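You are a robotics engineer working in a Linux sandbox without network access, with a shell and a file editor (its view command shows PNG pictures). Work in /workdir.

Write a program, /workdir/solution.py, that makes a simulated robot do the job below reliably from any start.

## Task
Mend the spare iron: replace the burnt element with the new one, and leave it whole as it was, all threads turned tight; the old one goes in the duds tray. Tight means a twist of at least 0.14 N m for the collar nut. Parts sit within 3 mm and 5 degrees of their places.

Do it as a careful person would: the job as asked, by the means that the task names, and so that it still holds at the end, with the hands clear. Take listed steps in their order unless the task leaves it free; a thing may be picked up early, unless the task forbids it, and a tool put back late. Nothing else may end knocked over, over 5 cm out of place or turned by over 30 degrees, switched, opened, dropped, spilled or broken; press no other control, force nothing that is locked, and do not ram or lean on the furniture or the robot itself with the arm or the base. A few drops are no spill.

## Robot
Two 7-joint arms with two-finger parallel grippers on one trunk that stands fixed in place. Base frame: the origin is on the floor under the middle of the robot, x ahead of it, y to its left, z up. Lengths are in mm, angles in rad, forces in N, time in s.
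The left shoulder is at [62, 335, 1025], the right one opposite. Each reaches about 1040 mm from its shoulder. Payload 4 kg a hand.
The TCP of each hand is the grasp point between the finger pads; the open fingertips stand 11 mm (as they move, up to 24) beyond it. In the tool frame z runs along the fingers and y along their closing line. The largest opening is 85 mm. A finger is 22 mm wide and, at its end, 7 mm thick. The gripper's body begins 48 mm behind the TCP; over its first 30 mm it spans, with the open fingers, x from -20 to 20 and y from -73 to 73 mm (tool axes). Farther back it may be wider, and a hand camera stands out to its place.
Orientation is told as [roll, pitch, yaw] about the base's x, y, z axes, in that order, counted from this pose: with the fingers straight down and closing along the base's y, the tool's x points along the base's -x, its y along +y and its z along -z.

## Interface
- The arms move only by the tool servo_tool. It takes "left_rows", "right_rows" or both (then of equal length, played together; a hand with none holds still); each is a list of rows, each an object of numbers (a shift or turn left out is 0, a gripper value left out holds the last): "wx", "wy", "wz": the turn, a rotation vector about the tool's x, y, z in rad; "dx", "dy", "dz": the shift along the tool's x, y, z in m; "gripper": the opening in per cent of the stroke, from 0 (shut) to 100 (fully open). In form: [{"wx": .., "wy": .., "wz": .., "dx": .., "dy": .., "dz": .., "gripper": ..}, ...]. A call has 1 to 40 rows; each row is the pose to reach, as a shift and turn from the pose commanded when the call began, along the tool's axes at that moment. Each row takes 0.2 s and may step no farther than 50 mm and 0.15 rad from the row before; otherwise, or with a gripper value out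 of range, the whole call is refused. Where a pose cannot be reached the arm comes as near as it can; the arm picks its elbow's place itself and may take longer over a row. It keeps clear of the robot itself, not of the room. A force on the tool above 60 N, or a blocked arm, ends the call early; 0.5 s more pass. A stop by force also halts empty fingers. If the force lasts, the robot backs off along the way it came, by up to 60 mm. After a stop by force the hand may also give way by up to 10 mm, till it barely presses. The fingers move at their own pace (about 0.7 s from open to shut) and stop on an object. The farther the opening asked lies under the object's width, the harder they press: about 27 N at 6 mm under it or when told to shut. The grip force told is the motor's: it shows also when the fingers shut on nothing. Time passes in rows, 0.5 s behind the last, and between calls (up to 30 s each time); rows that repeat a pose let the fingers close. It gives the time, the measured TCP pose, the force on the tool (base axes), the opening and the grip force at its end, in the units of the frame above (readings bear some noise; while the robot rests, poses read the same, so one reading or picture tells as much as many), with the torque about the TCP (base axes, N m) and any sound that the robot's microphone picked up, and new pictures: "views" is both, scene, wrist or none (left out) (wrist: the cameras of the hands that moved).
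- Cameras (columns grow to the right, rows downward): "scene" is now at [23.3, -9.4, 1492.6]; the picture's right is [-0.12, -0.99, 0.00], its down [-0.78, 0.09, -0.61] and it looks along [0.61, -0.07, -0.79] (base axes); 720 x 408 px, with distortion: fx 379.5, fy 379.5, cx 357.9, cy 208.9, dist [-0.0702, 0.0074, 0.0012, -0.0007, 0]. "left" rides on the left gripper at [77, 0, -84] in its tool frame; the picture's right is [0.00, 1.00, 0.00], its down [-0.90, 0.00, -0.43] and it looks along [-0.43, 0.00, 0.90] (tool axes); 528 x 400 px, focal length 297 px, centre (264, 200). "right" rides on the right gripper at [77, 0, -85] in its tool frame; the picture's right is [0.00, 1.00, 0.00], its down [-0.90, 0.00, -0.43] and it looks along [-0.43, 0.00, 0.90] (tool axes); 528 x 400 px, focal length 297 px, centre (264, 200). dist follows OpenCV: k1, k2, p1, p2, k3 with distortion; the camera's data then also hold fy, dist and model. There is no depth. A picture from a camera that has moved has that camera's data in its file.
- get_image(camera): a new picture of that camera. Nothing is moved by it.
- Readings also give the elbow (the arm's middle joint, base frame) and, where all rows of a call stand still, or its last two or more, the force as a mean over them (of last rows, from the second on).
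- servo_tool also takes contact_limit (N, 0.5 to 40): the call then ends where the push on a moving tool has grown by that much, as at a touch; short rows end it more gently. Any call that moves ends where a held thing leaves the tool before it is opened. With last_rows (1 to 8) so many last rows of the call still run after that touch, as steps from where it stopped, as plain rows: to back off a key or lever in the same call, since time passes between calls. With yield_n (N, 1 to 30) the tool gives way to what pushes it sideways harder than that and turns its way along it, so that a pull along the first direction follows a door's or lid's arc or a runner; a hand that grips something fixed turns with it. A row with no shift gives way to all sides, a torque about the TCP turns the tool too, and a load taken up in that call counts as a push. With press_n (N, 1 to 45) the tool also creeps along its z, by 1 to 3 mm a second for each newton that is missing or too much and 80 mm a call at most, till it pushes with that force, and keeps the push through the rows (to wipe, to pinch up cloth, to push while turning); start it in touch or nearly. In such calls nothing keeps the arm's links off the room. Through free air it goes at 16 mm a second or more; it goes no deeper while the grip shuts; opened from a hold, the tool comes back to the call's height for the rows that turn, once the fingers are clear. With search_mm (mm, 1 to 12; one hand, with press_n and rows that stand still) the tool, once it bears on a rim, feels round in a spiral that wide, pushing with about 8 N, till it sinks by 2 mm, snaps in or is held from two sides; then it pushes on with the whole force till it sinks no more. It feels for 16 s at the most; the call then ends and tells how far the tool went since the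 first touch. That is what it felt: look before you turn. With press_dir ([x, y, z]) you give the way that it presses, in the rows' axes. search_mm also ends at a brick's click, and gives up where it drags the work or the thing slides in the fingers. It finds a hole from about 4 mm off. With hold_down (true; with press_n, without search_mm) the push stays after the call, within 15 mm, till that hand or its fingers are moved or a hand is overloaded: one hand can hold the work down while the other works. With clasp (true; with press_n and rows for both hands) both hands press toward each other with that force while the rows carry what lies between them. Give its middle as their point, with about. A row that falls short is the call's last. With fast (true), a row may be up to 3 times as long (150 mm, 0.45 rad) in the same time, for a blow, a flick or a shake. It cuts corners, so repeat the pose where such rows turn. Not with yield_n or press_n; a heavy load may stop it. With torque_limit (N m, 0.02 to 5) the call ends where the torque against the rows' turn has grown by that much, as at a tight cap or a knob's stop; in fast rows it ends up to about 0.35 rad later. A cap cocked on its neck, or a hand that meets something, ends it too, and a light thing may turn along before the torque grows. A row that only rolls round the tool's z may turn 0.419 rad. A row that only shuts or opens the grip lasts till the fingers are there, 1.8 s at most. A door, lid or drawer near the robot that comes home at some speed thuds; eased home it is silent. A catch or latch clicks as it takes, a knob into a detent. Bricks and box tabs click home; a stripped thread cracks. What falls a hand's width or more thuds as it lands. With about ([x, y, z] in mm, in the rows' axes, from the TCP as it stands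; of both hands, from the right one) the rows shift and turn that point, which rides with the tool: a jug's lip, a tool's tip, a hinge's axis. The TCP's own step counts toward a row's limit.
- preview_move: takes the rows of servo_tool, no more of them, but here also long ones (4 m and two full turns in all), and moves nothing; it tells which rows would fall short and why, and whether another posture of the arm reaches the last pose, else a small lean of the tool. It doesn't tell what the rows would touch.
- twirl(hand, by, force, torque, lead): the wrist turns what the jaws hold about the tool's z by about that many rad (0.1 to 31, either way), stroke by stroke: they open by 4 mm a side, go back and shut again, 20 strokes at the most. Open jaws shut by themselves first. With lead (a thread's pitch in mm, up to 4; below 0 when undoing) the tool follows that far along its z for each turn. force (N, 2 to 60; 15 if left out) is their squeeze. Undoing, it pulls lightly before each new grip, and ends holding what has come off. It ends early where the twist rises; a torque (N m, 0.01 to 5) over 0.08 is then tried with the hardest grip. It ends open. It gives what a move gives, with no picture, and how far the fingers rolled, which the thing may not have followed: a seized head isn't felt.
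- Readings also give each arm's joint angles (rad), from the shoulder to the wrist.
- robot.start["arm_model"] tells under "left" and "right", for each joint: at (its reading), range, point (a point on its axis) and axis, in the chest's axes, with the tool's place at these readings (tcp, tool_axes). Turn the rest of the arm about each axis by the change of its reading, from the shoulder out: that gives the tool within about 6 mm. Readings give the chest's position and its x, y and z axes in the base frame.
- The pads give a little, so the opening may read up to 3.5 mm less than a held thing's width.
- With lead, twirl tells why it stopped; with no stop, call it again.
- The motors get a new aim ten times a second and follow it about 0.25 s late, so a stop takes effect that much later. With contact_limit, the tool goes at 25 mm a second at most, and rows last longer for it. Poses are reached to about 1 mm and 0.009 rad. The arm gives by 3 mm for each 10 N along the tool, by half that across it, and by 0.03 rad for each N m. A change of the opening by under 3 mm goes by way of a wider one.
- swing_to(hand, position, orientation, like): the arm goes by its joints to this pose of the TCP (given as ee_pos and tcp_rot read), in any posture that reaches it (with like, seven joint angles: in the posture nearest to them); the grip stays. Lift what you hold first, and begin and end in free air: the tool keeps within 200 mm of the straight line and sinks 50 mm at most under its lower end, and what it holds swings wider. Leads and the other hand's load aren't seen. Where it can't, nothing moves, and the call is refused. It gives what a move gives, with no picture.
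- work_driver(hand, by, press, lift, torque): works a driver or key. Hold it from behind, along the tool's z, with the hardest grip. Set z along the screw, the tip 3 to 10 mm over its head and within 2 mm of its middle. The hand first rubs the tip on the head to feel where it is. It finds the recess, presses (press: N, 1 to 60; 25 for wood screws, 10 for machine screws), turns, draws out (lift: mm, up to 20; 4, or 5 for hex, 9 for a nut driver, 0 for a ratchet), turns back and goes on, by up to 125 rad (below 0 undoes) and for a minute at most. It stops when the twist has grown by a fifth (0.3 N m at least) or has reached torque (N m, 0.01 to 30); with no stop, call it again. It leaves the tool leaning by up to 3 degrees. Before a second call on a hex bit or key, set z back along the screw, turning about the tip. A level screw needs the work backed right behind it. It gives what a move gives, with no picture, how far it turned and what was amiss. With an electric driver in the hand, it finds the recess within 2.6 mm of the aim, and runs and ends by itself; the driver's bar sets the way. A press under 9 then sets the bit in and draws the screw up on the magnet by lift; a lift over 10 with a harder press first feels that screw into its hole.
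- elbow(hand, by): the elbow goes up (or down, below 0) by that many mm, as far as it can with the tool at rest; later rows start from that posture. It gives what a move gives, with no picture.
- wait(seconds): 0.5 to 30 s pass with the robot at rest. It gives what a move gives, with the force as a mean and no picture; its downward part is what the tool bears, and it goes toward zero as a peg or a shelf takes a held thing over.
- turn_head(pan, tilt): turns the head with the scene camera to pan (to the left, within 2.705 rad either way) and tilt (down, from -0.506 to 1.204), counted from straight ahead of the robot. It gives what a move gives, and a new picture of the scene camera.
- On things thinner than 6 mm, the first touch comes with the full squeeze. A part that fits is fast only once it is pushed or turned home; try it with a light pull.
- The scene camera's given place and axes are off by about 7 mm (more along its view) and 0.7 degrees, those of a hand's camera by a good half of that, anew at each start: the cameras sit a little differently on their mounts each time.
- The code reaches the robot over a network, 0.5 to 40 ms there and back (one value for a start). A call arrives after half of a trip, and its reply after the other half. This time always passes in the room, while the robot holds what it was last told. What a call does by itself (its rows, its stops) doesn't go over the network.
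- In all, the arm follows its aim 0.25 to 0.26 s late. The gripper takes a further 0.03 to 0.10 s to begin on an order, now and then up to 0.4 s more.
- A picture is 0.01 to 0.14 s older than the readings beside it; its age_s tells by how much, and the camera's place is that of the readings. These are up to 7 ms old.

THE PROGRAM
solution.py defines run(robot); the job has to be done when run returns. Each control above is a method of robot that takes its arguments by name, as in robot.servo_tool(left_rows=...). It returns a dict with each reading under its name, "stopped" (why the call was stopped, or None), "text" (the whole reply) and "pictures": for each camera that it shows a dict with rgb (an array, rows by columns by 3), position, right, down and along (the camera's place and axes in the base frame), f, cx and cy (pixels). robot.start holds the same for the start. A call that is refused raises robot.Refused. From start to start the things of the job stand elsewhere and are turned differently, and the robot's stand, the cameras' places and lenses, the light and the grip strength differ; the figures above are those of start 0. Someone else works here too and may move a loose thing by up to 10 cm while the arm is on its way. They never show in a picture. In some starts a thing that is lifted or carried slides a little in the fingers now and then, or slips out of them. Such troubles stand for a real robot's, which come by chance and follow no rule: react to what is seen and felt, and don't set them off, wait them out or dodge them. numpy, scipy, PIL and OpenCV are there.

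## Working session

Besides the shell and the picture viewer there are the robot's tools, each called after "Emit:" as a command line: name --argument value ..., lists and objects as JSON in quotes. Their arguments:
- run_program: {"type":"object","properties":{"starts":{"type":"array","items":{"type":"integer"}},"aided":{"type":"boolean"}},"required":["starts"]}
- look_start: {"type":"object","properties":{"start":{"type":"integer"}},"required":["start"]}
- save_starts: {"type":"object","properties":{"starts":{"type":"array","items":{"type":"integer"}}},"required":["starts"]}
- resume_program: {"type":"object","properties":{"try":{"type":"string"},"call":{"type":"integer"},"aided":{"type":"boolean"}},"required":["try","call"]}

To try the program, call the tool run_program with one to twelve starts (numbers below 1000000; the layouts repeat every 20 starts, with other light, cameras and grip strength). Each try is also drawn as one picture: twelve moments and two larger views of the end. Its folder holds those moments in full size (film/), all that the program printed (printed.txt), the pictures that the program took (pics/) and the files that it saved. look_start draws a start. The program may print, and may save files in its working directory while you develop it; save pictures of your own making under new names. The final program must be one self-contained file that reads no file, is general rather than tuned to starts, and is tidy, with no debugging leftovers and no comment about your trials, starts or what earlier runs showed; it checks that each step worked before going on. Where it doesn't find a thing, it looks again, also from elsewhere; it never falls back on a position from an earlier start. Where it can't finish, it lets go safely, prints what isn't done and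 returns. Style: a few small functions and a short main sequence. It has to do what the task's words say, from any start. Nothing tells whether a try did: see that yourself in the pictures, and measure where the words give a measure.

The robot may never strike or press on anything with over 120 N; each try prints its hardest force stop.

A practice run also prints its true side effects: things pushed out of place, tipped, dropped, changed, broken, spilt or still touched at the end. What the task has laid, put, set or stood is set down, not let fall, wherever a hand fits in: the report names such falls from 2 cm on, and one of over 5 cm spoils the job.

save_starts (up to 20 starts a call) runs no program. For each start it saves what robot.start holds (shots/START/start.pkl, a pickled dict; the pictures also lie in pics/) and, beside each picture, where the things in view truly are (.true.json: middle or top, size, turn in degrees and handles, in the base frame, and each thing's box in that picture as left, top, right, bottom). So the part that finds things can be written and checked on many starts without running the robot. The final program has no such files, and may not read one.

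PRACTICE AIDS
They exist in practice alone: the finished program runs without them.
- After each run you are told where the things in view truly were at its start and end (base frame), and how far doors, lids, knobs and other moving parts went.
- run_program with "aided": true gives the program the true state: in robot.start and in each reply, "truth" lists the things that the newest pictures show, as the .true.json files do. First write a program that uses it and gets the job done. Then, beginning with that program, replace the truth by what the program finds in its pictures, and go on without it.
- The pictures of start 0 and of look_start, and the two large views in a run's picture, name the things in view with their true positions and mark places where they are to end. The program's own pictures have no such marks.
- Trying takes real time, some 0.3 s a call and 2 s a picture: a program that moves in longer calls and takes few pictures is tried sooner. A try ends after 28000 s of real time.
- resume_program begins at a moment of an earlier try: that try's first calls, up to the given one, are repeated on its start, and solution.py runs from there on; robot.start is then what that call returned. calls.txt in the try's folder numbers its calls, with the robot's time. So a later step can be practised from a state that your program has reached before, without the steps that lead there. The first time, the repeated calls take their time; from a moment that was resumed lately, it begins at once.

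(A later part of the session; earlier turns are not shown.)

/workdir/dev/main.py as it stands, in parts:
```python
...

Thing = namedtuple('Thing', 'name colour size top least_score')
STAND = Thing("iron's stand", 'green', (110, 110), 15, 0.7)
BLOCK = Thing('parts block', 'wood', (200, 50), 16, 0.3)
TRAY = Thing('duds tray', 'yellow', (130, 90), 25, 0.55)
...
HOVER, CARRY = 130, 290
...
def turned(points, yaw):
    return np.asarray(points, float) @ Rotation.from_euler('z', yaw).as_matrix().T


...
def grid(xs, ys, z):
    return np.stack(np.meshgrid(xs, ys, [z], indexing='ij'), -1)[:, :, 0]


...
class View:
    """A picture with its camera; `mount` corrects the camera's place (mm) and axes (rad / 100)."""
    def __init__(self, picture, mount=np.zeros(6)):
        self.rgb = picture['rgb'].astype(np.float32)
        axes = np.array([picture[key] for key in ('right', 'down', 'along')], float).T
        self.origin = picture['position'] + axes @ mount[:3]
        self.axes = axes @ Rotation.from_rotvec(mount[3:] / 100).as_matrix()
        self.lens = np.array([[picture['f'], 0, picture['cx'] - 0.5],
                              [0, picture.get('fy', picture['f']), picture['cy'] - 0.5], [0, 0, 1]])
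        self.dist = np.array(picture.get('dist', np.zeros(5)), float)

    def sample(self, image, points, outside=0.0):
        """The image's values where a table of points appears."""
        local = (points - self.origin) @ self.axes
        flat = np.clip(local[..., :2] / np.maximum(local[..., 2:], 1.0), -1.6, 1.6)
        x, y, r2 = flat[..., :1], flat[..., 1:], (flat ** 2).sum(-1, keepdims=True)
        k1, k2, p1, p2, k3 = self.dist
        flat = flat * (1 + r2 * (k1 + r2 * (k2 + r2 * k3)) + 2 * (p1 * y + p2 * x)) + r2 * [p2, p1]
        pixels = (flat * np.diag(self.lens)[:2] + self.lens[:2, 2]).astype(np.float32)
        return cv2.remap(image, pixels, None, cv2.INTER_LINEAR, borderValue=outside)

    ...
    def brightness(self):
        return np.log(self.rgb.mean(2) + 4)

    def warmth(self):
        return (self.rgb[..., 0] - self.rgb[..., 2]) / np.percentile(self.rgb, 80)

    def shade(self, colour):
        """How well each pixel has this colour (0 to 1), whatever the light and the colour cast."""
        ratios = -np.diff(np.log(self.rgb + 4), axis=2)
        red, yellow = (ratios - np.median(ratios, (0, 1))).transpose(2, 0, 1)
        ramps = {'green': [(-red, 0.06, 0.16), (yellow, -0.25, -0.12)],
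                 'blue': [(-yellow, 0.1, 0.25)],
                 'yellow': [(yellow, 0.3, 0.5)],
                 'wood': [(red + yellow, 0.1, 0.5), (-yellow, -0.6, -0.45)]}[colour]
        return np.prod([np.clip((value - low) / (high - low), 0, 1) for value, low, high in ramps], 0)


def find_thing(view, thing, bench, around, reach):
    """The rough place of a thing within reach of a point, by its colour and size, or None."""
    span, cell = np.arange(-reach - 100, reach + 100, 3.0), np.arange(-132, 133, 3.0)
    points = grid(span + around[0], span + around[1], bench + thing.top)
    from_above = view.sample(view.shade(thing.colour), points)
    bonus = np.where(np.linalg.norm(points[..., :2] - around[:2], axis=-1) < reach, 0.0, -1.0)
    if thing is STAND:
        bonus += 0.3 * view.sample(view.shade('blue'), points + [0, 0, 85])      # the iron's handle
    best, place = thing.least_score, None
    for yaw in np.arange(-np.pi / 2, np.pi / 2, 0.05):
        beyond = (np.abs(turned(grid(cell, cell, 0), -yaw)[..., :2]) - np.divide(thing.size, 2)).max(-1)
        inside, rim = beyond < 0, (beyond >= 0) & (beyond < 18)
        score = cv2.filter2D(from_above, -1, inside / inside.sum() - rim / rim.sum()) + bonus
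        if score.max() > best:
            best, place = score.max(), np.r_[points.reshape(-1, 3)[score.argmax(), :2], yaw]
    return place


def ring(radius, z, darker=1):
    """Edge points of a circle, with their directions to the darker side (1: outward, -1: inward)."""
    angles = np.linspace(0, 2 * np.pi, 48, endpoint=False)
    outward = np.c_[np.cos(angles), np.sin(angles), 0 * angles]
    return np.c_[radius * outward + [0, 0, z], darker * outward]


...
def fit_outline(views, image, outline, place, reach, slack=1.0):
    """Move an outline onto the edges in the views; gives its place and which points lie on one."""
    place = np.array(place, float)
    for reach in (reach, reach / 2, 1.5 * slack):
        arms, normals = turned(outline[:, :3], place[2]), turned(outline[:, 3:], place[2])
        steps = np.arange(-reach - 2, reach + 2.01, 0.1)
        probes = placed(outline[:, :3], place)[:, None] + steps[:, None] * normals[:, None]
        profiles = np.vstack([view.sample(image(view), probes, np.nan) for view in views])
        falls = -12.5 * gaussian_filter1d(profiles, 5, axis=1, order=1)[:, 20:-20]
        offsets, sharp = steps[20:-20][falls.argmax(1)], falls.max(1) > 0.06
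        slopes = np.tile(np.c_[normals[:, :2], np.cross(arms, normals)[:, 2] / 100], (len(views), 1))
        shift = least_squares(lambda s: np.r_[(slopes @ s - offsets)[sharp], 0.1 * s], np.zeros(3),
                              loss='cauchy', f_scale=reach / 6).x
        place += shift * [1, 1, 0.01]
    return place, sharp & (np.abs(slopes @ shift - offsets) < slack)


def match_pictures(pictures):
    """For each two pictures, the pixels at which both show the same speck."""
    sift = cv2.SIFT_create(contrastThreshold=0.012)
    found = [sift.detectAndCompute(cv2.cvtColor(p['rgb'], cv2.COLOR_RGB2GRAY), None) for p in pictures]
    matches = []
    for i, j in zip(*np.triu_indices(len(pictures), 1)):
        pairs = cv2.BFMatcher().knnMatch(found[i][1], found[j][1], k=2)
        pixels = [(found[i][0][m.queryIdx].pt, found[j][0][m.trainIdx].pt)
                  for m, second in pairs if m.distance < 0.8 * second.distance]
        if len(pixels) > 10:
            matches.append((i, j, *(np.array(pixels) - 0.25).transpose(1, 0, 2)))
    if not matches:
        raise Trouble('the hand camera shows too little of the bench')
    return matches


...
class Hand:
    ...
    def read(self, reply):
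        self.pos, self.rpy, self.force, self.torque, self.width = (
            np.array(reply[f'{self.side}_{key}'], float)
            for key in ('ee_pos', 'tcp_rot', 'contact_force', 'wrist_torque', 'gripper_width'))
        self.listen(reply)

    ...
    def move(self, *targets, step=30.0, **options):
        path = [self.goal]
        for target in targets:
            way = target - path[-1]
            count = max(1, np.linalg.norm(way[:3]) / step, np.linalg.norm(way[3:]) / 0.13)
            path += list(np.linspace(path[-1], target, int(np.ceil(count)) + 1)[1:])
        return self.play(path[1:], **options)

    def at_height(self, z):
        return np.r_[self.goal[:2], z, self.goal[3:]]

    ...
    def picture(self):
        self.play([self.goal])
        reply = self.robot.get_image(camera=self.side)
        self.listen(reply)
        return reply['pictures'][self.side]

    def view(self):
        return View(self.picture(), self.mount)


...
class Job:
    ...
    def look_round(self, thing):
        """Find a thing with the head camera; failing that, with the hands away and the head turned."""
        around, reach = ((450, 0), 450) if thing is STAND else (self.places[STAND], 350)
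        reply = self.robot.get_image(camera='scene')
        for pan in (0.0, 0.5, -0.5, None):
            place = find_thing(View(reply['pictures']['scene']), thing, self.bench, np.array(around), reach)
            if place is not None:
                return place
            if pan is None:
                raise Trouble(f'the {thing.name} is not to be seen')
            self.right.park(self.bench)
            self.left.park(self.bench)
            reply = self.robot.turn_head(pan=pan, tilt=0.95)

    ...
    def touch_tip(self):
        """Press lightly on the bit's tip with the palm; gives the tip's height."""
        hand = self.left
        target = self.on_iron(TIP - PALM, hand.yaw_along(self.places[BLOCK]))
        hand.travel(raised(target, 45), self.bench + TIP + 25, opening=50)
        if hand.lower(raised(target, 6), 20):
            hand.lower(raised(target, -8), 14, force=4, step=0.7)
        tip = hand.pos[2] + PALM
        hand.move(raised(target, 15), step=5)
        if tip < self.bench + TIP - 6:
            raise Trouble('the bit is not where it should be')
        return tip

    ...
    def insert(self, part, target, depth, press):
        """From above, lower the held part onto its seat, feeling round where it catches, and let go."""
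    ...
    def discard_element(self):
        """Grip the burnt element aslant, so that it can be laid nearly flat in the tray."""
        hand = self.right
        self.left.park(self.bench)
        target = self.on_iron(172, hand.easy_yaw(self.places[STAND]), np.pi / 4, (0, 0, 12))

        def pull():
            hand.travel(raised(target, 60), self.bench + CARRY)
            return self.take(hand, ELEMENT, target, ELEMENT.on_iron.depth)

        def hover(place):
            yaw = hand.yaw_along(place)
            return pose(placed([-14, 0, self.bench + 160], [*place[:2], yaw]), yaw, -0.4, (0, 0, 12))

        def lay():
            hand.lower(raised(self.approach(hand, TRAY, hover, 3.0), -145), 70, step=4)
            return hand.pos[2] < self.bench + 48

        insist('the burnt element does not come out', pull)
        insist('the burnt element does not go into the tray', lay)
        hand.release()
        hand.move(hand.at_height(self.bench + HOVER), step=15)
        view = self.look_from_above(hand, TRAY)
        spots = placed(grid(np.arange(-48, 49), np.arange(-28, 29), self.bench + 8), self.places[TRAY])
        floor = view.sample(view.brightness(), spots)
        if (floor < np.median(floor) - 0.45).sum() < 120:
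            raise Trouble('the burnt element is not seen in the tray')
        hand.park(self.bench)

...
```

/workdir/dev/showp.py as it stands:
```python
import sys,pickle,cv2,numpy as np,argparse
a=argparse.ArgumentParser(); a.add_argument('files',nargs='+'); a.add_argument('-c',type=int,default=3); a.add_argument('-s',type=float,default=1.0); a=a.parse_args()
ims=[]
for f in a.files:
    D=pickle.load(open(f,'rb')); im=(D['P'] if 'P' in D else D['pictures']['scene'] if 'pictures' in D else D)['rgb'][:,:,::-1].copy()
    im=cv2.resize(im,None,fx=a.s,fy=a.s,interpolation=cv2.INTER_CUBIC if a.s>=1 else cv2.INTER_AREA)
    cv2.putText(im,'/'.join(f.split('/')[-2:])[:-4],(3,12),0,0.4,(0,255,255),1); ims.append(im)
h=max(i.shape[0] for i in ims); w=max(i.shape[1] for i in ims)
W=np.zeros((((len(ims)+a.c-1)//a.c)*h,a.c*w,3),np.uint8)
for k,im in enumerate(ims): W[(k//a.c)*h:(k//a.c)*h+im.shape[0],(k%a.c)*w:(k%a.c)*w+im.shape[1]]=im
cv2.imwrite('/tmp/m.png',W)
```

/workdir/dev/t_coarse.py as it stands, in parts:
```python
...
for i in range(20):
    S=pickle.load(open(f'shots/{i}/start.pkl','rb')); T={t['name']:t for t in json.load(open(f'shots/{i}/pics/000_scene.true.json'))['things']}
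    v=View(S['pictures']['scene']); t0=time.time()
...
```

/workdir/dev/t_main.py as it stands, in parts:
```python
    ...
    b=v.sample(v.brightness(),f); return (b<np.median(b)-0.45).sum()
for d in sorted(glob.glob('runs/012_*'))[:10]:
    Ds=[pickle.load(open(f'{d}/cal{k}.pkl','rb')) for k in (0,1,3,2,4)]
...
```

Emit:
run_program --starts '[0,4]'

```text
start 0: the program ran to its end; ended at 497 s after 295 calls; force stops 0; side effects: none; picture: runs/014_start0/film.png
truly, at the start (base frame, mm): hollow copper bit middle [550.0, -5.0, 964.0], turned -90.0 degrees; steel barrel middle [550.0, -5.0, 945.0], turned -90.0 degrees; new element middle [444.0, 117.0, 819.0], turned -91.0 degrees; collar nut middle [550.0, -5.0, 913.0], turned -90.0 degrees; duds top [513.0, -166.0, 784.0], turned -68.0 degrees; iron parts block middle [524.0, 116.0, 797.0], turned -91.0 degrees
truly, at the end (base frame, mm): hollow copper bit middle [550.0, -5.0, 964.0], turned -89.0 degrees; steel barrel middle [550.0, -5.0, 945.0], turned -89.0 degrees; collar nut middle [550.0, -5.0, 913.0], turned -46.0 degrees; burnt element middle [517.0, -157.0, 790.0], turned 92.0 degrees; duds top [513.0, -166.0, 784.0], turned -68.0 degrees
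truly, parts that move: parts scale tare button slides from 0 (shut) to 2 (open) mm: -0 at the start, -0 to -0 on the way, -0 at the end
The iron is mended.

start 4: the program ran to its end; ended at 470 s after 270 calls; force stops 0; side effects: none; picture: runs/014_start4/film.png
truly, at the start (base frame, mm): hollow copper bit middle [500.0, 45.0, 964.0], turned -90.0 degrees; steel barrel middle [500.0, 45.0, 945.0], turned -90.0 degrees; new element middle [419.0, 214.0, 819.0], turned -99.0 degrees; collar nut middle [500.0, 45.0, 913.0], turned -90.0 degrees; duds top [498.0, -129.0, 784.0], turned -123.0 degrees; iron parts block middle [498.0, 202.0, 797.0], turned -99.0 degrees; duds tray middle [498.0, -129.0, 792.0], turned -123.0 degrees; spare iron stand middle [500.0, 45.0, 847.0], turned -90.0 degrees; parts scale tare button middle [636.0, -250.0, 799.0], slid to -0.0 (shut 0.0, open 2.0)
truly, at the end (base frame, mm): hollow copper bit middle [500.0, 45.0, 964.0], turned -89.0 degrees; steel barrel middle [500.0, 45.0, 945.0], turned -87.0 degrees; collar nut middle [500.0, 45.0, 913.0], turned -47.0 degrees; burnt element middle [505.0, -131.0, 790.0], turned -118.0 degrees; duds top [498.0, -129.0, 784.0], turned -123.0 degrees
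truly, parts that move: parts scale tare button slides from 0 (shut) to 2 (open) mm: -0 at the start, -0 to -0 on the way, -0 at the end; left table drawer slides from 0 (shut) to 320 (open) mm: 0 at the start, 0 to 0 on the way, 0 at the end
The iron is mended.
```

```bash
cd /workdir; cut -c1-220 runs/014_start0/log.txt
```

```text
[1] look_round iron's stand -> [551.     2.    -1.57]
[2] look_round parts block -> [ 5.18e+02  1.19e+02 -2.00e-02]
[3] look_round duds tray -> [ 5.09e+02 -1.57e+02  3.80e-01]
[22]    fit [549.81  -5.03  -1.57] moved [ 1.81 -1.03  0.  ] ends 243 sides 108 of 432
[26] t=41.1 l [549.6  -5.1 952.8] w 50.0 stopped in row 16 (left hand): the force on the tool changed by as much as was asked
[27] touch_tip -> 1000.8
[27]    fit [549.74  -5.01  -1.57] moved [ 0.93 -1.98  0.  ] ends 236 sides 106 of 432
[27] measure_iron -> True [549.74  -5.01  -1.57] 779.8 [-2.6   0.92 -1.61 -0.29 -0.24  0.06]
[30]    fit [ 5.2399e+02  1.1553e+02 -1.0000e-02] moved [-1.01 -1.47  0.01] ends 43 sides 196 of 242
[30] survey -> None [ 5.25e+02  1.17e+02 -2.00e-02] [ 5.09e+02 -1.57e+02  3.80e-01]
[62] undo_nut -> None
[72] take barrel -> True 17.8 85.4
[75]    fit [ 5.4589e+02  1.1584e+02 -1.0000e-02] moved [ 7.89 -2.16  0.01] ends 6 sides 176 of 242
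[81]    fit [ 5.7504e+02  1.1536e+02 -1.0000e-02] moved [ 8.04 -1.64  0.01] ends 9 sides 148 of 242
[85] look_round parts block -> [ 5.1674e+02  1.1799e+02 -2.0000e-02]
[88]    fit [ 5.2428e+02  1.1584e+02 -1.0000e-02] moved [-5.45 -0.15  0.01] ends 23 sides 190 of 242
[91]    fit [ 5.2428e+02  1.1564e+02 -1.0000e-02] moved [-0.  -0.2  0. ] ends 0 sides 132 of 196
[91] approach parts block -> [524.28 115.84 909.8    3.13   0.  ]
[98] t=173.8 l [523.9 116.2 843. ] w 17.8 stopped in row 4 (left hand): the force on the tool changed by as much as was asked
[99] t=175.1 l [523.9 116.4 843. ] w 17.8 stopped in row 4 (left hand): the force on the tool changed by as much as was asked
[101] insert barrel -> True
[110] t=189.8 l [551.2  -4.8 978.4] w 11.9 heard: pop
[111] take bit -> True 11.9 85.4
[114]    fit [ 5.2425e+02  1.1590e+02 -1.0000e-02] moved [-1.04 -0.94  0.01] ends 42 sides 196 of 242
[117]    fit [ 5.2425e+02  1.1589e+02 -1.0000e-02] moved [-0.   -0.01  0.  ] ends 0 sides 157 of 196
[117] approach parts block -> [484.25 116.29 909.8    3.13   0.  ]
[124] t=205.9 l [484.2 116.4 832.4] w 11.9 stopped in row 4 (left hand): the force on the tool changed by as much as was asked
[125] t=207.4 l [483.8 115.9 832.5] w 11.9 stopped in row 5 (left hand): the force on the tool changed by as much as was asked
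[127] insert bit -> True
[136] t=228.2 r [542.3 -10.4 960.4] w 6.2 heard: snap
[137] t=229.7 r [541.6 -11.1 976.2] w 6.2 heard: pop
[138] take element -> True 28.0 6.2
[141]    fit [ 5.1275e+02 -1.6737e+02  3.8000e-01] moved [-3.25  0.63 -0.  ] ends 86 sides 126 of 212
[144]    fit [ 5.1261e+02 -1.6700e+02  3.8000e-01] moved [-0.14  0.37  0.  ] ends 0 sides 126 of 126
[144] approach duds tray -> [ 5.3011e+02 -1.6048e+02  9.5086e+02 -2.7600e+00 -4.0000e-01]
[147] t=246.4 r [ 529.9 -161.7  817. ] w 6.2 stopped in row 12 (right hand): the force on the tool changed by as much as was asked
[150] t=251.3 r [ 531.3 -158.9 1056. ] w 22.2 right hand out of reach, approached as far as the arm can: row 6 (row 6: joint 6 at its end (1 is at the shoulder); short by 13.0 mm and 0.017 rad)
[154] discard_element -> None
[157]    fit [ 5.2351e+02  1.1595e+02 -1.0000e-02] moved [-1.74 -0.95  0.01] ends 41 sides 196 of 242
[160]    fit [ 5.2351e+02  1.1585e+02 -1.0000e-02] moved [-0.  -0.1  0. ] ends 0 sides 122 of 196
[160] approach parts block -> [443.51 116.77 909.8    3.13   0.  ]
[169] take element -> True 6.4 22.2
[175] t=284.8 l [548.7  -5.8 963.5] w 6.4 stopped in row 3 (left hand): the force on the tool changed by as much as was asked
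[176] t=289.5 l [550.7  -5.1 953.6] w 6.4 went: [1.9, 0.7, -9.9] | heard: snap | sank
[177] t=290.7 l [550.8  -5.1 953.6] w 6.4 stopped in row 1 (left hand): the force on the tool changed by as much as was asked
[180] insert element -> True
[183]    fit [ 5.2271e+02  1.1581e+02 -1.0000e-02] moved [-1.8  -1.15  0.01] ends 43 sides 196 of 242
[186]    fit [ 5.2271e+02  1.1573e+02 -1.0000e-02] moved [-0.   -0.07  0.  ] ends 0 sides 155 of 196
[186] approach parts block -> [482.71 116.19 909.8    3.13   0.  ]
[195] take bit -> True 12.1 22.2
[201] t=319.2 l [548.8  -5.4 997.1] w 12.1 heard: pop
[205] t=324.6 l [549.4  -5.  960.9] w 12.1 heard: snap | stopped in row 4 (left hand): the force on the tool changed by as much as was asked
[208] insert bit -> True
[211]    fit [523.17 115.19  -0.  ] moved [-3.54 -1.62  0.02] ends 45 sides 196 of 242
[214]    fit [523.17 115.04  -0.  ] moved [-0.   -0.15  0.  ] ends 0 sides 192 of 196
[214] approach parts block -> [523.17 115.19 909.8    3.14   0.  ]
[223] take barrel -> True 17.6 22.2
[237] t=363.7 l [549.6  -4.6 959.9] w 17.6 stopped in row 4 (left hand): the force on the tool changed by as much as was asked
[238] t=365.6 l [549.7  -4.5 959.9] w 17.6 heard: pop
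[240] insert barrel -> True
[244] t=376.6 l [550.4  -4.9 952.8] w 49.4 stopped in row 13 (left hand): the force on the tool changed by as much as was asked
[245] touch_tip -> 1000.8
[249] t=386.4 l [550.2  -4.9 953. ] w 49.4 heard: snap | stopped in row 14 (left hand): the force on the tool changed by as much as was asked
[250] touch_tip -> 1001.0
[279] t=468.8 l [547.    2.1 925.1] w 31.7 stopped in row 17 (left hand): the torque grew by the amount asked
[280]    twist [ 0.03 -0.02  0.21] [-2.5  0.8  2.9]
[281]    twist [-0.03 -0.03  0.22] [-1.3  2.1  1.1]
[282]    twist [0.03 0.   0.31] [-0.2  3.4  2.3]
[283]    twist [0.03 0.   0.3 ] [-2.1  2.9  2.2]
[283] cinch -> True
[286] run_nut_down -> True
[290] t=487.2 l [549.5  -4.6 953.1] w 50.0 stopped in row 14 (left hand): the force on the tool changed by as much as was asked
[291] touch_tip -> 1001.1
```

View /workdir/runs/014_start0/film.png

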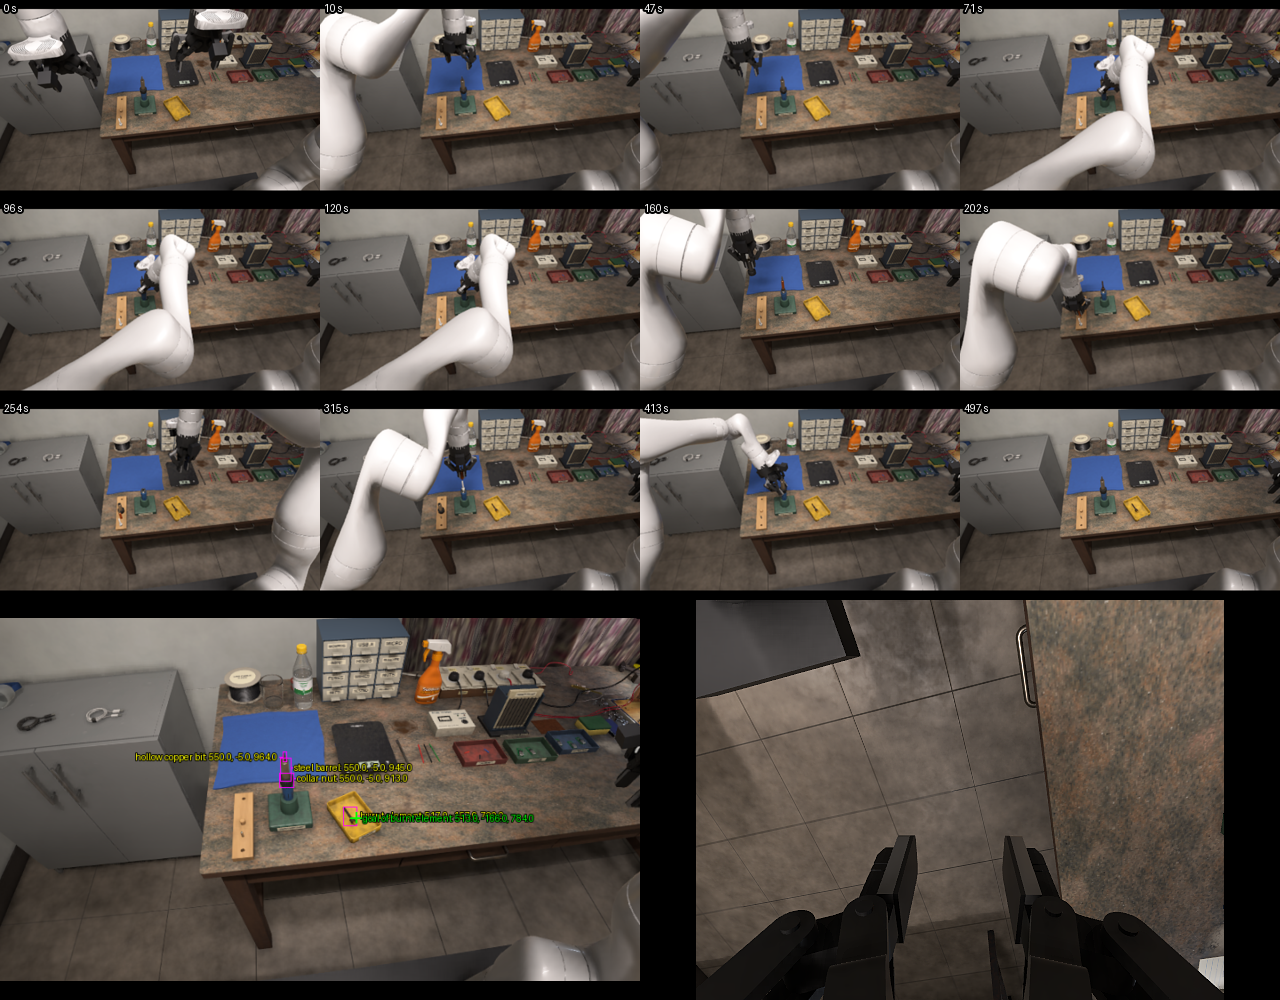

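```bash
cd /workdir; python dev/showp.py runs/014_start0/p{030,075,088,091,117,160}_left.pkl -c 3
```

```text
(no output)
```

View /tmp/m.png

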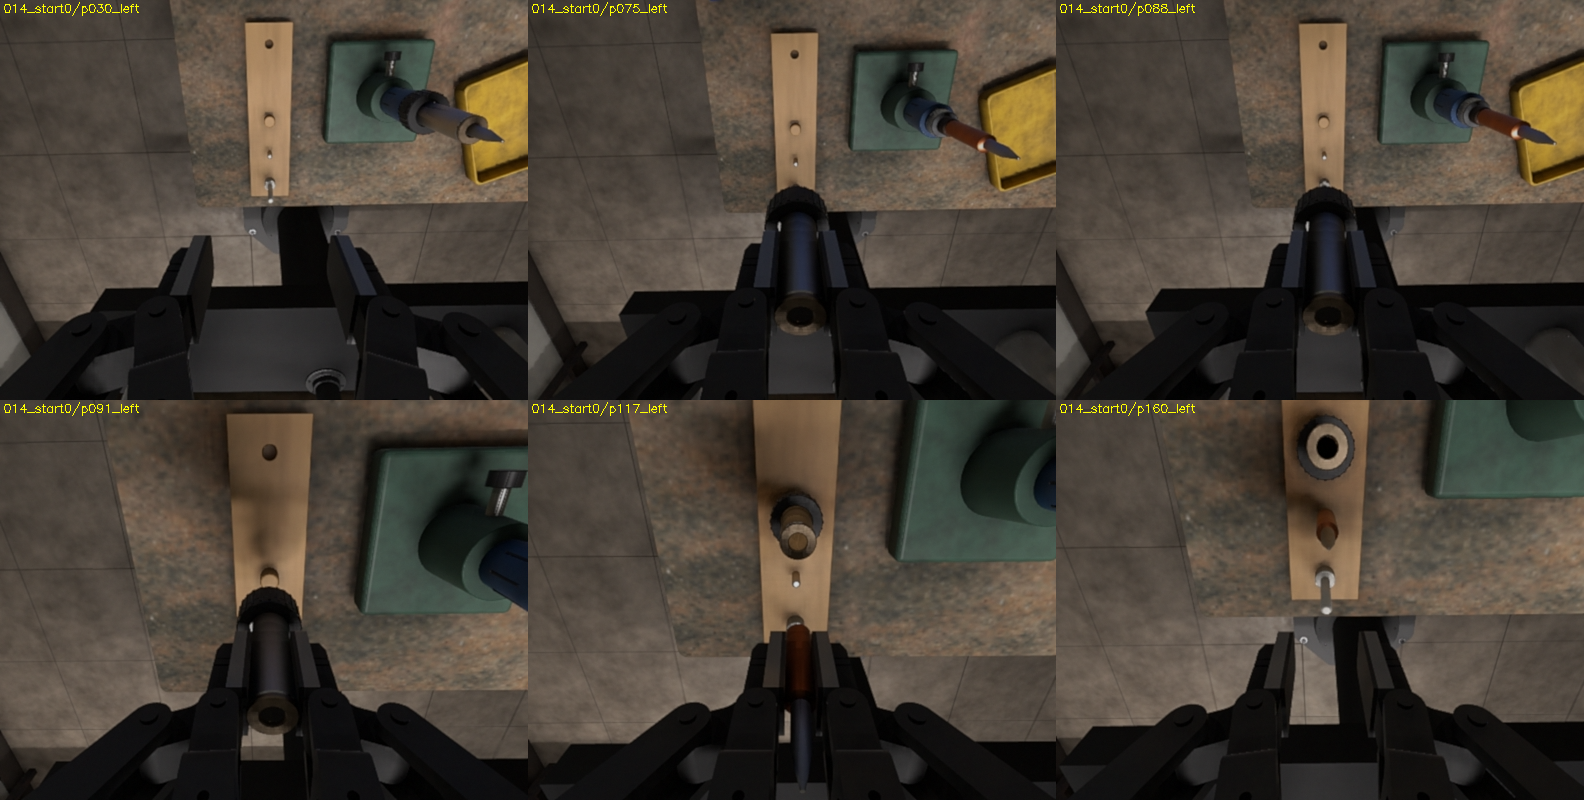

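```bash
cd /workdir; cat > dev/t_shade.py <<'E'
import sys,pickle; sys.path.insert(0,'dev')
from main import *
rows=[]
for f in ['runs/014_start0/p075_left.pkl','runs/012_start15/blk1.pkl','runs/012_start12/blk1.pkl']:
    v=View(pickle.load(open(f,'rb'))['P'])
    l=np.log(v.rgb+4); w=l[...,0]-l[...,2]
    rows.append(np.hstack([v.shade('wood'),np.clip(v.warmth()*1.3,0,1),np.clip(w*1.3,0,1)])[:260])
    print(np.percentile(w,[25,50,75,90]))
cv2.imwrite('/tmp/m.png',(np.vstack(rows)*255).astype(np.uint8))
E
python dev/t_shade.py
```

```text
[0.07410812 0.21936297 0.2699194  0.39768314]
[0.06453848 0.20067072 0.23967266 0.34662485]
[0.27443695 0.37469339 0.43078279 0.53630495]
```

View /tmp/m.png

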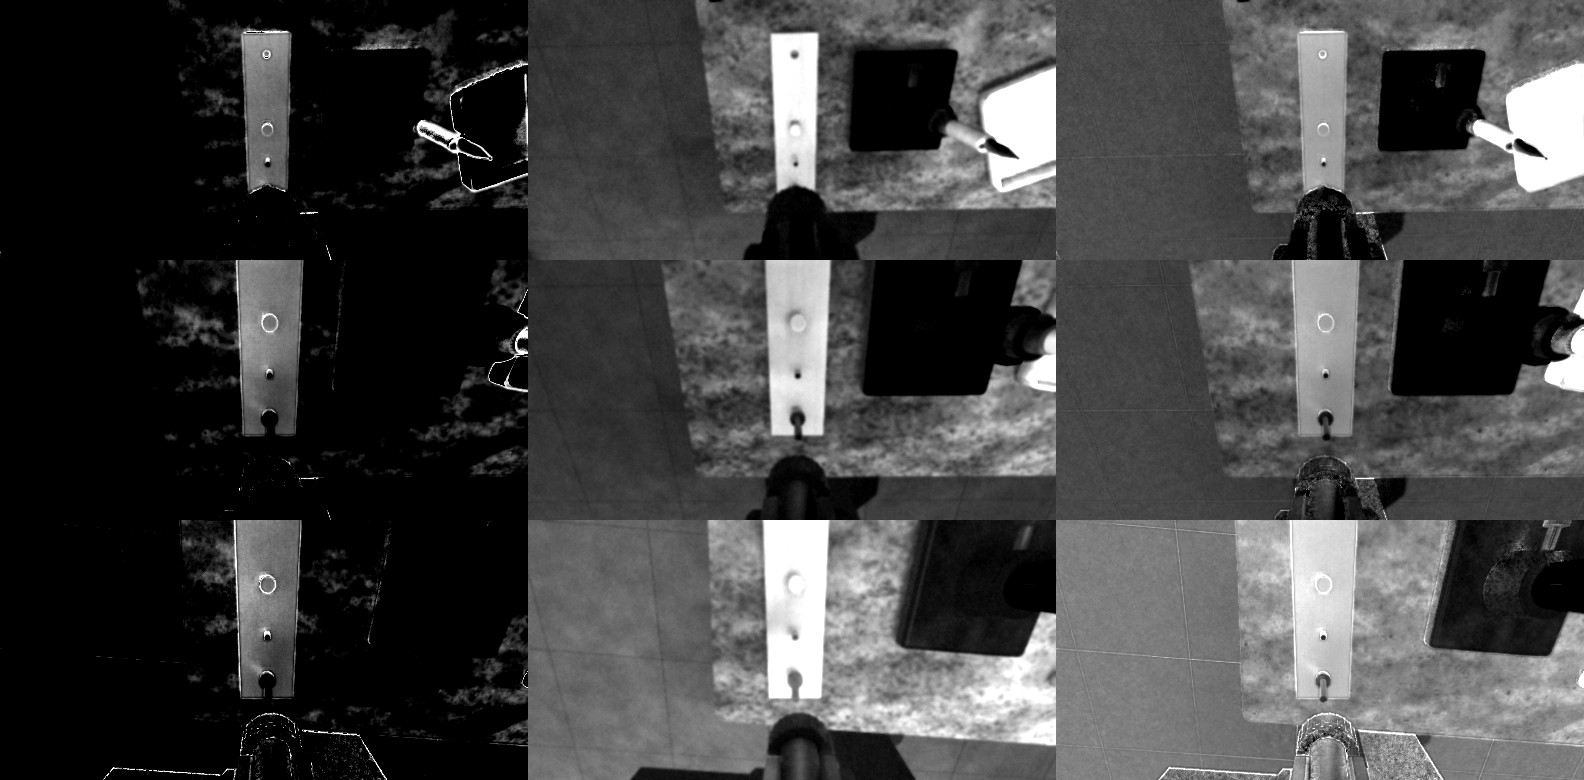

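```bash
cd /workdir; python - <<'E'
s=open('dev/main.py').read()
s=s.replace('''        self.dist = np.array(picture.get('dist', np.zeros(5)), float)

    def sample(self, image, points, outside=0.0):
        """The image's values where a table of points appears."""''','''        self.dist = np.array(picture.get('dist', np.zeros(5)), float)
        self.hidden = np.zeros(self.rgb.shape[:2], bool)

    def sample(self, image, points):
        """The image's values where a table of points appears; NaN where they are out of sight."""''')
s=s.replace("return cv2.remap(image, pixels, None, cv2.INTER_LINEAR, borderValue=outside)","return cv2.remap(np.where(self.hidden, np.nan, image), pixels, None, cv2.INTER_LINEAR, borderValue=np.nan)")
s=s.replace("(red + yellow, 0.1, 0.5)","(red + yellow, 0.08, 0.4)")
a=s.index("    from_above = view.sample"); b=s.index("def ring(")
s=s[:a]+'''    from_above = view.sample(view.shade(thing.colour), points)
    layers = np.dstack([np.nan_to_num(from_above), np.isfinite(from_above)])

    def mean_in(area):
        total, share = cv2.filter2D(layers, -1, area / area.sum()).transpose(2, 0, 1)
        return total / np.maximum(share, 0.6)

    bonus = np.where(np.linalg.norm(points[..., :2] - around[:2], axis=-1) < reach, 0.0, -1.0)
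    if thing is STAND:      # the iron's blue handle tells it from other green things
        bonus += 0.3 * np.nan_to_num(view.sample(view.shade('blue'), points + [0, 0, 85]))
    best, place = thing.least_score, None
    for yaw in np.arange(-np.pi / 2, np.pi / 2, 0.05):
        beyond = (np.abs(turned(grid(cell, cell, 0), -yaw)[..., :2]) - np.divide(thing.size, 2)).max(-1)
        score = mean_in(beyond < 0) - mean_in((beyond >= 0) & (beyond < 18)) + bonus
        if score.max() > best:
            best, place = score.max(), np.r_[points.reshape(-1, 3)[score.argmax(), :2], yaw]
    return place


'''+s[b:]
s=s.replace("view.sample(image(view), probes, np.nan)","view.sample(image(view), probes)")
s=s.replace('''        return View(self.picture(), self.mount)
''','''        view = View(self.picture(), self.mount)
        view.hidden[235:] = True                            # the fingers
        view.hidden[178:, 225:303] |= bool(self.holding)    # and what they hold
        return view
''')
s=s.replace("floor < np.median(floor) - 0.45","floor < np.nanmedian(floor) - 0.45")
s=s.replace('''        hand.move(hand.at_height(self.bench + HOVER), step=15)
        view =''','''        hand.move(hand.at_height(self.bench + HOVER), np.r_[hand.at_height(self.bench + HOVER + 40)[:4], 0], step=15)
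        view =''')
s=s.replace("14, force=4, step=0.7)","14, force=6, step=0.7)")
open('dev/main.py','w').write(s)
E
cat > dev/t_score.py <<'E'
import sys, glob, pickle, json,time,re; sys.path.insert(0,'dev')
src=open('dev/main.py').read().replace("best, place = thing.least_score, None","best, place = -9, None").replace("[score.argmax(), :2], yaw]\n    return place","[score.argmax(), :2], yaw]\n    return place, best").replace("    best, place = -9","    if AVOID is not None: bonus[np.linalg.norm(points[..., :2]-AVOID,axis=-1)<(130 if thing is BLOCK else 90)]=-9\n    best, place = -9")
exec(src)
np.set_printoptions(linewidth=250,suppress=True,formatter={'float':lambda x:'%4.0f'%x})
names={STAND:'collar nut',BLOCK:'iron parts block',TRAY:'duds'}
def both(v,th,T,around,reach):
    global AVOID
    t=T[names[th]]; c=np.array(t.get('centre',t.get('top')))[:2]
    AVOID=None; p,s=find_thing(v,th,780,np.array(around if around is not None else c+[20,-20]),reach)
    AVOID=c; _,s2=find_thing(v,th,780,np.array(around if around is not None else c+[20,-20]),reach)
    return f'{p[:2]-c} {s:.2f}/{s2:.2f}'
if sys.argv[1]=='s':
  for i in range(20):
    S=pickle.load(open(f'shots/{i}/start.pkl','rb')); T={t['name']:t for t in json.load(open(f'shots/{i}/pics/000_scene.true.json'))['things']}
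    v=View(S['pictures']['scene']); c=T['collar nut']['centre'][:2]; t=time.time()
    print(i,both(v,STAND,T,(450,0),450),both(v,BLOCK,T,c,350),both(v,TRAY,T,c,350),round(time.time()-t))
else:
  for d in sorted(glob.glob('runs/012_*')):
    out=d[-3:]
    for n,th,hold in (('cal4',STAND,0),('blk0',BLOCK,0),('blk1',BLOCK,1),('blk4',BLOCK,0),('tray',TRAY,1)):
        D=pickle.load(open(f'{d}/{n}.pkl','rb')); v=View(D['P']); v.hidden[235:]=True; v.hidden[178:,225:303]|=bool(hold)
        out+=' | '+both(v,th,{t['name']:t for t in D['truth']},None,130)
    print(out)
  AVOID=None
  for n in ('075','081','088'):
    v=View(pickle.load(open(f'runs/014_start0/p{n}_left.pkl','rb'))['P']); v.hidden[235:]=True; v.hidden[178:,225:303]=True
    print(find_thing(v,BLOCK,780,np.array([530,110]),130))
E
python dev/t_score.py s > /tmp/s.txt & python dev/t_score.py h; wait; cat /tmp/s.txt
```

```text
rt1 | [   6    2] 0.95/0.30 | [  18    2] 0.59/0.05 | [   0   -1] 0.60/0.05 | [  -3   -1] 0.52/0.05 | [   6   -1] 0.89/0.23
t10 | [  15   -1] 0.86/0.30 | [   3   -1] 0.60/0.03 | [   6    2] 0.60/0.02 | [   3    2] 0.50/0.03 | [  -3    2] 0.91/0.16
t11 | [   6    2] 0.97/0.30 | [  -3    2] 0.53/0.02 | [  -6    2] 0.52/0.02 | [  -3    2] 0.48/0.02 | [   0    2] 0.93/0.20
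t12 | [   6   -1] 0.92/0.30 | [  18   -1] 0.49/0.01 | [ -15   -4] 0.47/0.01 | [  -3   -4] 0.42/0.01 | [   3   -1] 0.90/0.21
t15 | [   6   -1] 0.94/0.30 | [  21   -1] 0.54/0.03 | [ -12   -4] 0.50/0.05 | [   0   -1] 0.47/0.03 | [   3   -1] 0.90/0.19
t17 | [   0    5] 0.92/0.30 | [   3    2] 0.56/0.06 | [   3    2] 0.56/0.11 | [   0    2] 0.50/0.05 | [   0   -4] 0.89/0.22
t18 | [  15   -1] 0.82/0.30 | [  18    5] 0.52/0.10 | [  18    5] 0.55/0.10 | [   3    2] 0.44/0.12 | [  -3   -1] 0.88/0.12
rt3 | [  15   -7] 0.83/0.30 | [   6    2] 0.52/0.03 | [   3    2] 0.52/0.02 | [   0    2] 0.46/0.03 | [   3    2] 0.85/0.17
rt5 | [  12   -1] 0.89/0.30 | [   3   -1] 0.51/0.03 | [   3    2] 0.51/0.03 | [   3    2] 0.43/0.03 | [   0   -7] 0.85/0.20
rt8 | [   3    2] 0.93/0.31 | [  18   -1] 0.54/0.04 | [ -39    2] 0.51/0.03 | [  -6   -1] 0.46/0.03 | [   3    5] 0.93/0.20
(array([ 528,  114,   -0]), np.float64(0.5371609330177307))
(array([ 528,  114,   -0]), np.float64(0.5247086882591248))
(array([ 528,  114,   -0]), np.float64(0.5367058515548706))
0 [   1    7] 1.18/0.33 [  -7    2] 0.63/0.55 [  -5   11] 0.86/0.12 9
1 [   2   -2] 1.14/0.33 [  29   -1] 0.44/0.42 [  -3   -1] 0.82/0.14 8
2 [   6   -2] 1.16/0.32 [   3   -5] 0.50/0.50 [   4    3] 0.86/0.13 8
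3 [  -5    2] 1.15/0.33 [-132   -8] 0.41/0.41 [  -8    2] 0.75/0.14 9
4 [   0    2] 1.17/0.31 [-229  -61] 0.53/0.53 [  -7    3] 0.85/0.17 10
5 [   3   -6] 1.16/0.32 [-231   -3] 0.46/0.46 [  -1   -1] 0.88/0.14 10
6 [   8   -1] 1.18/0.33 [   1   -1] 0.55/0.44 [   1    4] 0.82/0.10 9
7 [  -3   -8] 1.18/0.36 [  -7  -10] 0.50/0.49 [  -7   -7] 0.86/0.18 10
8 [ -11    2] 1.17/0.30 [  -9    3] 0.56/0.55 [ -19    7] 0.90/0.28 10
9 [   0   -8] 1.15/0.34 [  -7  -12] 0.52/0.51 [  -2   -8] 0.90/0.14 9
10 [   5   -7] 1.16/0.33 [   5   -7] 0.48/0.44 [   2   -6] 0.80/0.14 6
11 [   4   -3] 1.18/0.33 [-222  -86] 0.60/0.60 [  -3   -3] 0.88/0.16 10
12 [ -10    3] 1.16/0.30 [-220  -84] 0.49/0.49 [ -14    4] 0.89/0.23 9
13 [  12   16] 1.17/0.38 [-220  -16] 0.52/0.52 [   6   18] 0.83/0.20 9
14 [  -5    3] 1.14/0.33 [  -2    6] 0.46/0.40 [  -8    4] 0.81/0.15 9
15 [  34    7] 1.16/0.50 [-227    7] 0.57/0.57 [  29    3] 0.80/0.33 9
16 [   1   -3] 1.16/0.33 [   0   -6] 0.47/0.37 [   0   -3] 0.83/0.14 9
17 [   4    0] 1.14/0.35 [   1   -5] 0.64/0.41 [   5   -2] 0.90/0.15 8
18 [   0   -5] 1.10/0.35 [  -1  -10] 0.57/0.32 [   2   -4] 0.89/0.17 9
19 [  11   -8] 1.15/0.35 [  10   -6] 0.48/0.44 [   4   -6] 0.76/0.10 8
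```

```bash
cd /workdir; python - <<'E'
s=open('dev/main.py').read()
s=s.replace("""        ramps = {'green'""","""        light = self.brightness() - np.median(self.brightness())
        ramps = {'green'""")
s=s.replace("[(red + yellow, 0.08, 0.4), (-yellow, -0.6, -0.45)]","[(red + yellow, 0.1, 0.45), (-yellow, -0.6, -0.45), (light, -0.3, 0.1)]")
open('dev/main.py','w').write(s)
E
sed -i 's/for i in range(20):/for i in range(int(sys.argv[2]),int(sys.argv[3])):/' dev/t_score.py
python dev/t_score.py s 0 20 > /tmp/s.txt & python dev/t_score.py h; wait; cat /tmp/s.txt
```

```text
rt1 | [   6    2] 0.95/0.30 | [  18   -1] 0.53/0.04 | [ -51   -7] 0.54/0.04 | [  -6   -4] 0.44/0.04 | [   6   -1] 0.89/0.23
t10 | [  15   -1] 0.86/0.30 | [   3   -1] 0.53/0.02 | [   6   -1] 0.53/0.01 | [   3   -1] 0.41/0.02 | [  -3    2] 0.91/0.16
t11 | [   6    2] 0.97/0.30 | [   0   -1] 0.46/0.01 | [ -42    5] 0.46/0.01 | [  -3   -1] 0.38/0.01 | [   0    2] 0.93/0.20
t12 | [   6   -1] 0.92/0.30 | [  18   -4] 0.44/0.01 | [  18   -4] 0.40/0.00 | [  -3   -4] 0.31/0.01 | [   3   -1] 0.90/0.21
t15 | [   6   -1] 0.94/0.30 | [  21   -4] 0.47/0.01 | [   0   -4] 0.43/0.02 | [   0   -4] 0.35/0.02 | [   3   -1] 0.90/0.19
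t17 | [   0    5] 0.92/0.30 | [   3    2] 0.50/0.03 | [   3    2] 0.48/0.03 | [   0    2] 0.39/0.04 | [   0   -4] 0.89/0.22
t18 | [  15   -1] 0.82/0.30 | [  18    5] 0.46/0.07 | [  18    5] 0.50/0.08 | [   3    2] 0.35/0.08 | [  -3   -1] 0.88/0.12
rt3 | [  15   -7] 0.83/0.30 | [   6    2] 0.47/0.02 | [   3    2] 0.45/0.01 | [   0    2] 0.38/0.02 | [   3    2] 0.85/0.17
rt5 | [  12   -1] 0.89/0.30 | [   6   -1] 0.44/0.03 | [   3   -1] 0.45/0.03 | [   3   -1] 0.35/0.03 | [   0   -7] 0.85/0.20
rt8 | [   3    2] 0.93/0.31 | [  18   -1] 0.46/0.03 | [ -57    2] 0.44/0.03 | [  -6   -1] 0.34/0.03 | [   3    5] 0.93/0.20
(array([ 525,  114,   -0]), np.float64(0.4534931182861328))
(array([ 525,  111,    0]), np.float64(0.433676540851593))
(array([ 525,  114,   -0]), np.float64(0.4584449231624603))
0 [   1    7] 1.18/0.33 [  -4    5] 0.69/0.17 [  -5   11] 0.86/0.12 7
1 [   2   -2] 1.14/0.33 [   5   -1] 0.52/0.22 [  -3   -1] 0.82/0.14 9
2 [   6   -2] 1.16/0.32 [   3   -5] 0.61/0.21 [   4    3] 0.86/0.13 9
3 [  -5    2] 1.15/0.33 [  -3    7] 0.49/0.27 [  -8    2] 0.75/0.14 9
4 [   0    2] 1.17/0.31 [  -4    2] 0.59/0.21 [  -7    3] 0.85/0.17 9
5 [   3   -6] 1.16/0.32 [   0   -6] 0.49/0.22 [  -1   -1] 0.88/0.14 9
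6 [   8   -1] 1.18/0.33 [   1   -1] 0.60/0.20 [   1    4] 0.82/0.10 8
7 [  -3   -8] 1.18/0.36 [  -7  -10] 0.60/0.20 [  -7   -7] 0.86/0.18 10
8 [ -11    2] 1.17/0.30 [ -12    3] 0.62/0.20 [ -19    7] 0.90/0.28 7
9 [   0   -8] 1.15/0.34 [  -1  -12] 0.62/0.20 [  -2   -8] 0.90/0.14 7
10 [   5   -7] 1.16/0.33 [   2   -4] 0.60/0.23 [   2   -6] 0.80/0.14 8
11 [   4   -3] 1.18/0.33 [  -3   -5] 0.70/0.20 [  -3   -3] 0.88/0.16 10
12 [ -10    3] 1.16/0.30 [ -10    3] 0.54/0.22 [ -14    4] 0.89/0.23 8
13 [  12   16] 1.17/0.38 [   8   17] 0.57/0.25 [   6   18] 0.83/0.20 8
14 [  -5    3] 1.14/0.33 [  -8    6] 0.62/0.23 [  -8    4] 0.81/0.15 9
15 [  34    7] 1.16/0.50 [  31    7] 0.59/0.27 [  29    3] 0.80/0.33 8
16 [   1   -3] 1.16/0.33 [   0   -3] 0.59/0.25 [   0   -3] 0.83/0.14 9
17 [   4    0] 1.14/0.35 [   1   -2] 0.69/0.19 [   5   -2] 0.90/0.15 7
18 [   0   -5] 1.10/0.35 [   2   -7] 0.60/0.20 [   2   -4] 0.89/0.17 9
19 [  11   -8] 1.15/0.35 [  10   -6] 0.54/0.21 [   4   -6] 0.76/0.10 10
```

Emit:
save_starts --starts '[20,21,22,23,24,25,26,27,28,29,30,31,32,33,34,35,36,37,38,39]'

```text
shots/20: start.pkl, pics/000_scene.true.json, pics/000_right.true.json, pics/000_left.true.json
shots/21: start.pkl, pics/000_scene.true.json, pics/000_right.true.json, pics/000_left.true.json
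shots/22: start.pkl, pics/000_scene.true.json, pics/000_right.true.json, pics/000_left.true.json
shots/23: start.pkl, pics/000_scene.true.json, pics/000_right.true.json, pics/000_left.true.json
shots/24: start.pkl, pics/000_scene.true.json, pics/000_right.true.json, pics/000_left.true.json
shots/25: start.pkl, pics/000_scene.true.json, pics/000_right.true.json, pics/000_left.true.json
shots/26: start.pkl, pics/000_scene.true.json, pics/000_right.true.json, pics/000_left.true.json
shots/27: start.pkl, pics/000_scene.true.json, pics/000_right.true.json, pics/000_left.true.json
shots/28: start.pkl, pics/000_scene.true.json, pics/000_right.true.json, pics/000_left.true.json
shots/29: start.pkl, pics/000_scene.true.json, pics/000_right.true.json, pics/000_left.true.json
shots/30: start.pkl, pics/000_scene.true.json, pics/000_right.true.json, pics/000_left.true.json
shots/31: start.pkl, pics/000_scene.true.json, pics/000_right.true.json, pics/000_left.true.json
shots/32: start.pkl, pics/000_scene.true.json, pics/000_right.true.json, pics/000_left.true.json
shots/33: start.pkl, pics/000_scene.true.json, pics/000_right.true.json, pics/000_left.true.json
shots/34: start.pkl, pics/000_scene.true.json, pics/000_right.true.json, pics/000_left.true.json
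shots/35: start.pkl, pics/000_scene.true.json, pics/000_right.true.json, pics/000_left.true.json
shots/36: start.pkl, pics/000_scene.true.json, pics/000_right.true.json, pics/000_left.true.json
shots/37: start.pkl, pics/000_scene.true.json, pics/000_right.true.json, pics/000_left.true.json
shots/38: start.pkl, pics/000_scene.true.json, pics/000_right.true.json, pics/000_left.true.json
shots/39: start.pkl, pics/000_scene.true.json, pics/000_right.true.json, pics/000_left.true.json
```

```bash
cd /workdir; python - <<'E'
s=open('dev/main.py').read()
s=s.replace("(light, -0.3, 0.1)","(light, -0.45, 0.0)")
s=s.replace("(200, 50), 16, 0.3)","(200, 50), 16, 0.38)")
s=s.replace("def find_thing(view, thing, bench, around, reach):","def find_thing(view, thing, bench, around, reach, strictness=0.6):")
s=s.replace("best, place = thing.least_score, None","best, place = strictness * thing.good_score, None").replace("top least_score","top good_score")
s=s.replace("self.bench, np.array(around), reach)","self.bench, np.array(around), reach, 1.0)")
open('dev/main.py','w').write(s)
s=open('dev/t_score.py').read()
s=s.replace("best, place = thing.least_score, None","best, place = strictness * thing.good_score, None")
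open('dev/t_score.py','w').write(s)
E
python dev/t_score.py s 20 40 > /tmp/s.txt & python dev/t_score.py h | cut -d'|' -f3-5; wait; cat /tmp/s.txt; cat dev/main.py dev/dbg.py > solution.py
```

```text
 [  18   -1] 0.53/0.04 | [ -51   -7] 0.53/0.04 | [  -6   -4] 0.45/0.04 
 [   3   -1] 0.52/0.02 | [   6   -1] 0.53/0.01 | [   3   -1] 0.41/0.02 
 [   0   -1] 0.45/0.01 | [ -15    2] 0.45/0.01 | [  -3   -1] 0.38/0.01 
 [  18   -4] 0.43/0.01 | [  18   -4] 0.40/0.00 | [  -3   -4] 0.33/0.01 
 [  21   -4] 0.47/0.02 | [   0   -4] 0.43/0.02 | [   0   -4] 0.37/0.02 
 [   3    2] 0.49/0.03 | [   3    2] 0.48/0.04 | [   0    2] 0.40/0.04 
 [  18    5] 0.46/0.07 | [  18    5] 0.49/0.08 | [  15    5] 0.36/0.08 
 [   6    2] 0.46/0.02 | [   3    2] 0.45/0.01 | [   0    2] 0.38/0.02 
 [   6   -1] 0.43/0.03 | [   3   -1] 0.44/0.03 | [   3   -1] 0.36/0.03 
 [  18   -1] 0.46/0.03 | [ -45    2] 0.43/0.03 | [  -6   -1] 0.36/0.03 
(array([ 525,  114,   -0]), np.float64(0.45206698775291443))
(array([ 525,  114,   -0]), np.float64(0.4349866807460785))
(array([ 525,  114,   -0]), np.float64(0.4568916857242584))
20 [  10    7] 1.17/0.36 [   2    5] 0.59/0.17 [   4    8] 0.84/0.14 9
21 [  -1  -14] 1.15/0.36 [   5  -13] 0.54/0.21 [  -6  -13] 0.84/0.17 9
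22 [  15    7] 1.15/0.36 [  18    7] 0.63/0.23 [  10    9] 0.83/0.20 9
23 [  13    8] 1.16/0.37 [   9    7] 0.59/0.20 [   7   11] 0.85/0.17 9
24 [  -6    8] 1.17/0.32 [ -10    5] 0.65/0.18 [ -13   12] 0.91/0.24 7
25 [  -9    3] 1.18/0.31 [ -18    0] 0.51/0.16 [ -13    5] 0.90/0.26 7
26 [   8   -7] 1.17/0.33 [   1   -4] 0.60/0.22 [   4   -5] 0.78/0.10 9
27 [  -3   -5] 1.17/0.32 [ -13   -7] 0.69/0.19 [  -7   -1] 0.88/0.18 9
28 [  -5    2] 1.17/0.30 [  -9    0] 0.67/0.16 [ -10    7] 0.90/0.23 9
29 [  -3   -2] 1.16/0.31 [ -10   -3] 0.61/0.18 [  -8    1] 0.90/0.20 6
30 [  -1   29] 1.17/0.39 [  -1   26] 0.56/0.25 [ -10   36] 0.89/0.25 7Traceback (most recent call last):
  File "/workdir/dev/t_score.py", line 16, in <module>
    print(i,both(v,STAND,T,(450,0),450),both(v,BLOCK,T,c,350),both(v,TRAY,T,c,350),round(time.time()-t))
                                        ~~~~^^^^^^^^^^^^^^^^^
  File "/workdir/dev/t_score.py", line 8, in both
    t=T[names[th]]; c=np.array(t.get('centre',t.get('top')))[:2]
      ~^^^^^^^^^^^
KeyError: 'iron parts block'
```

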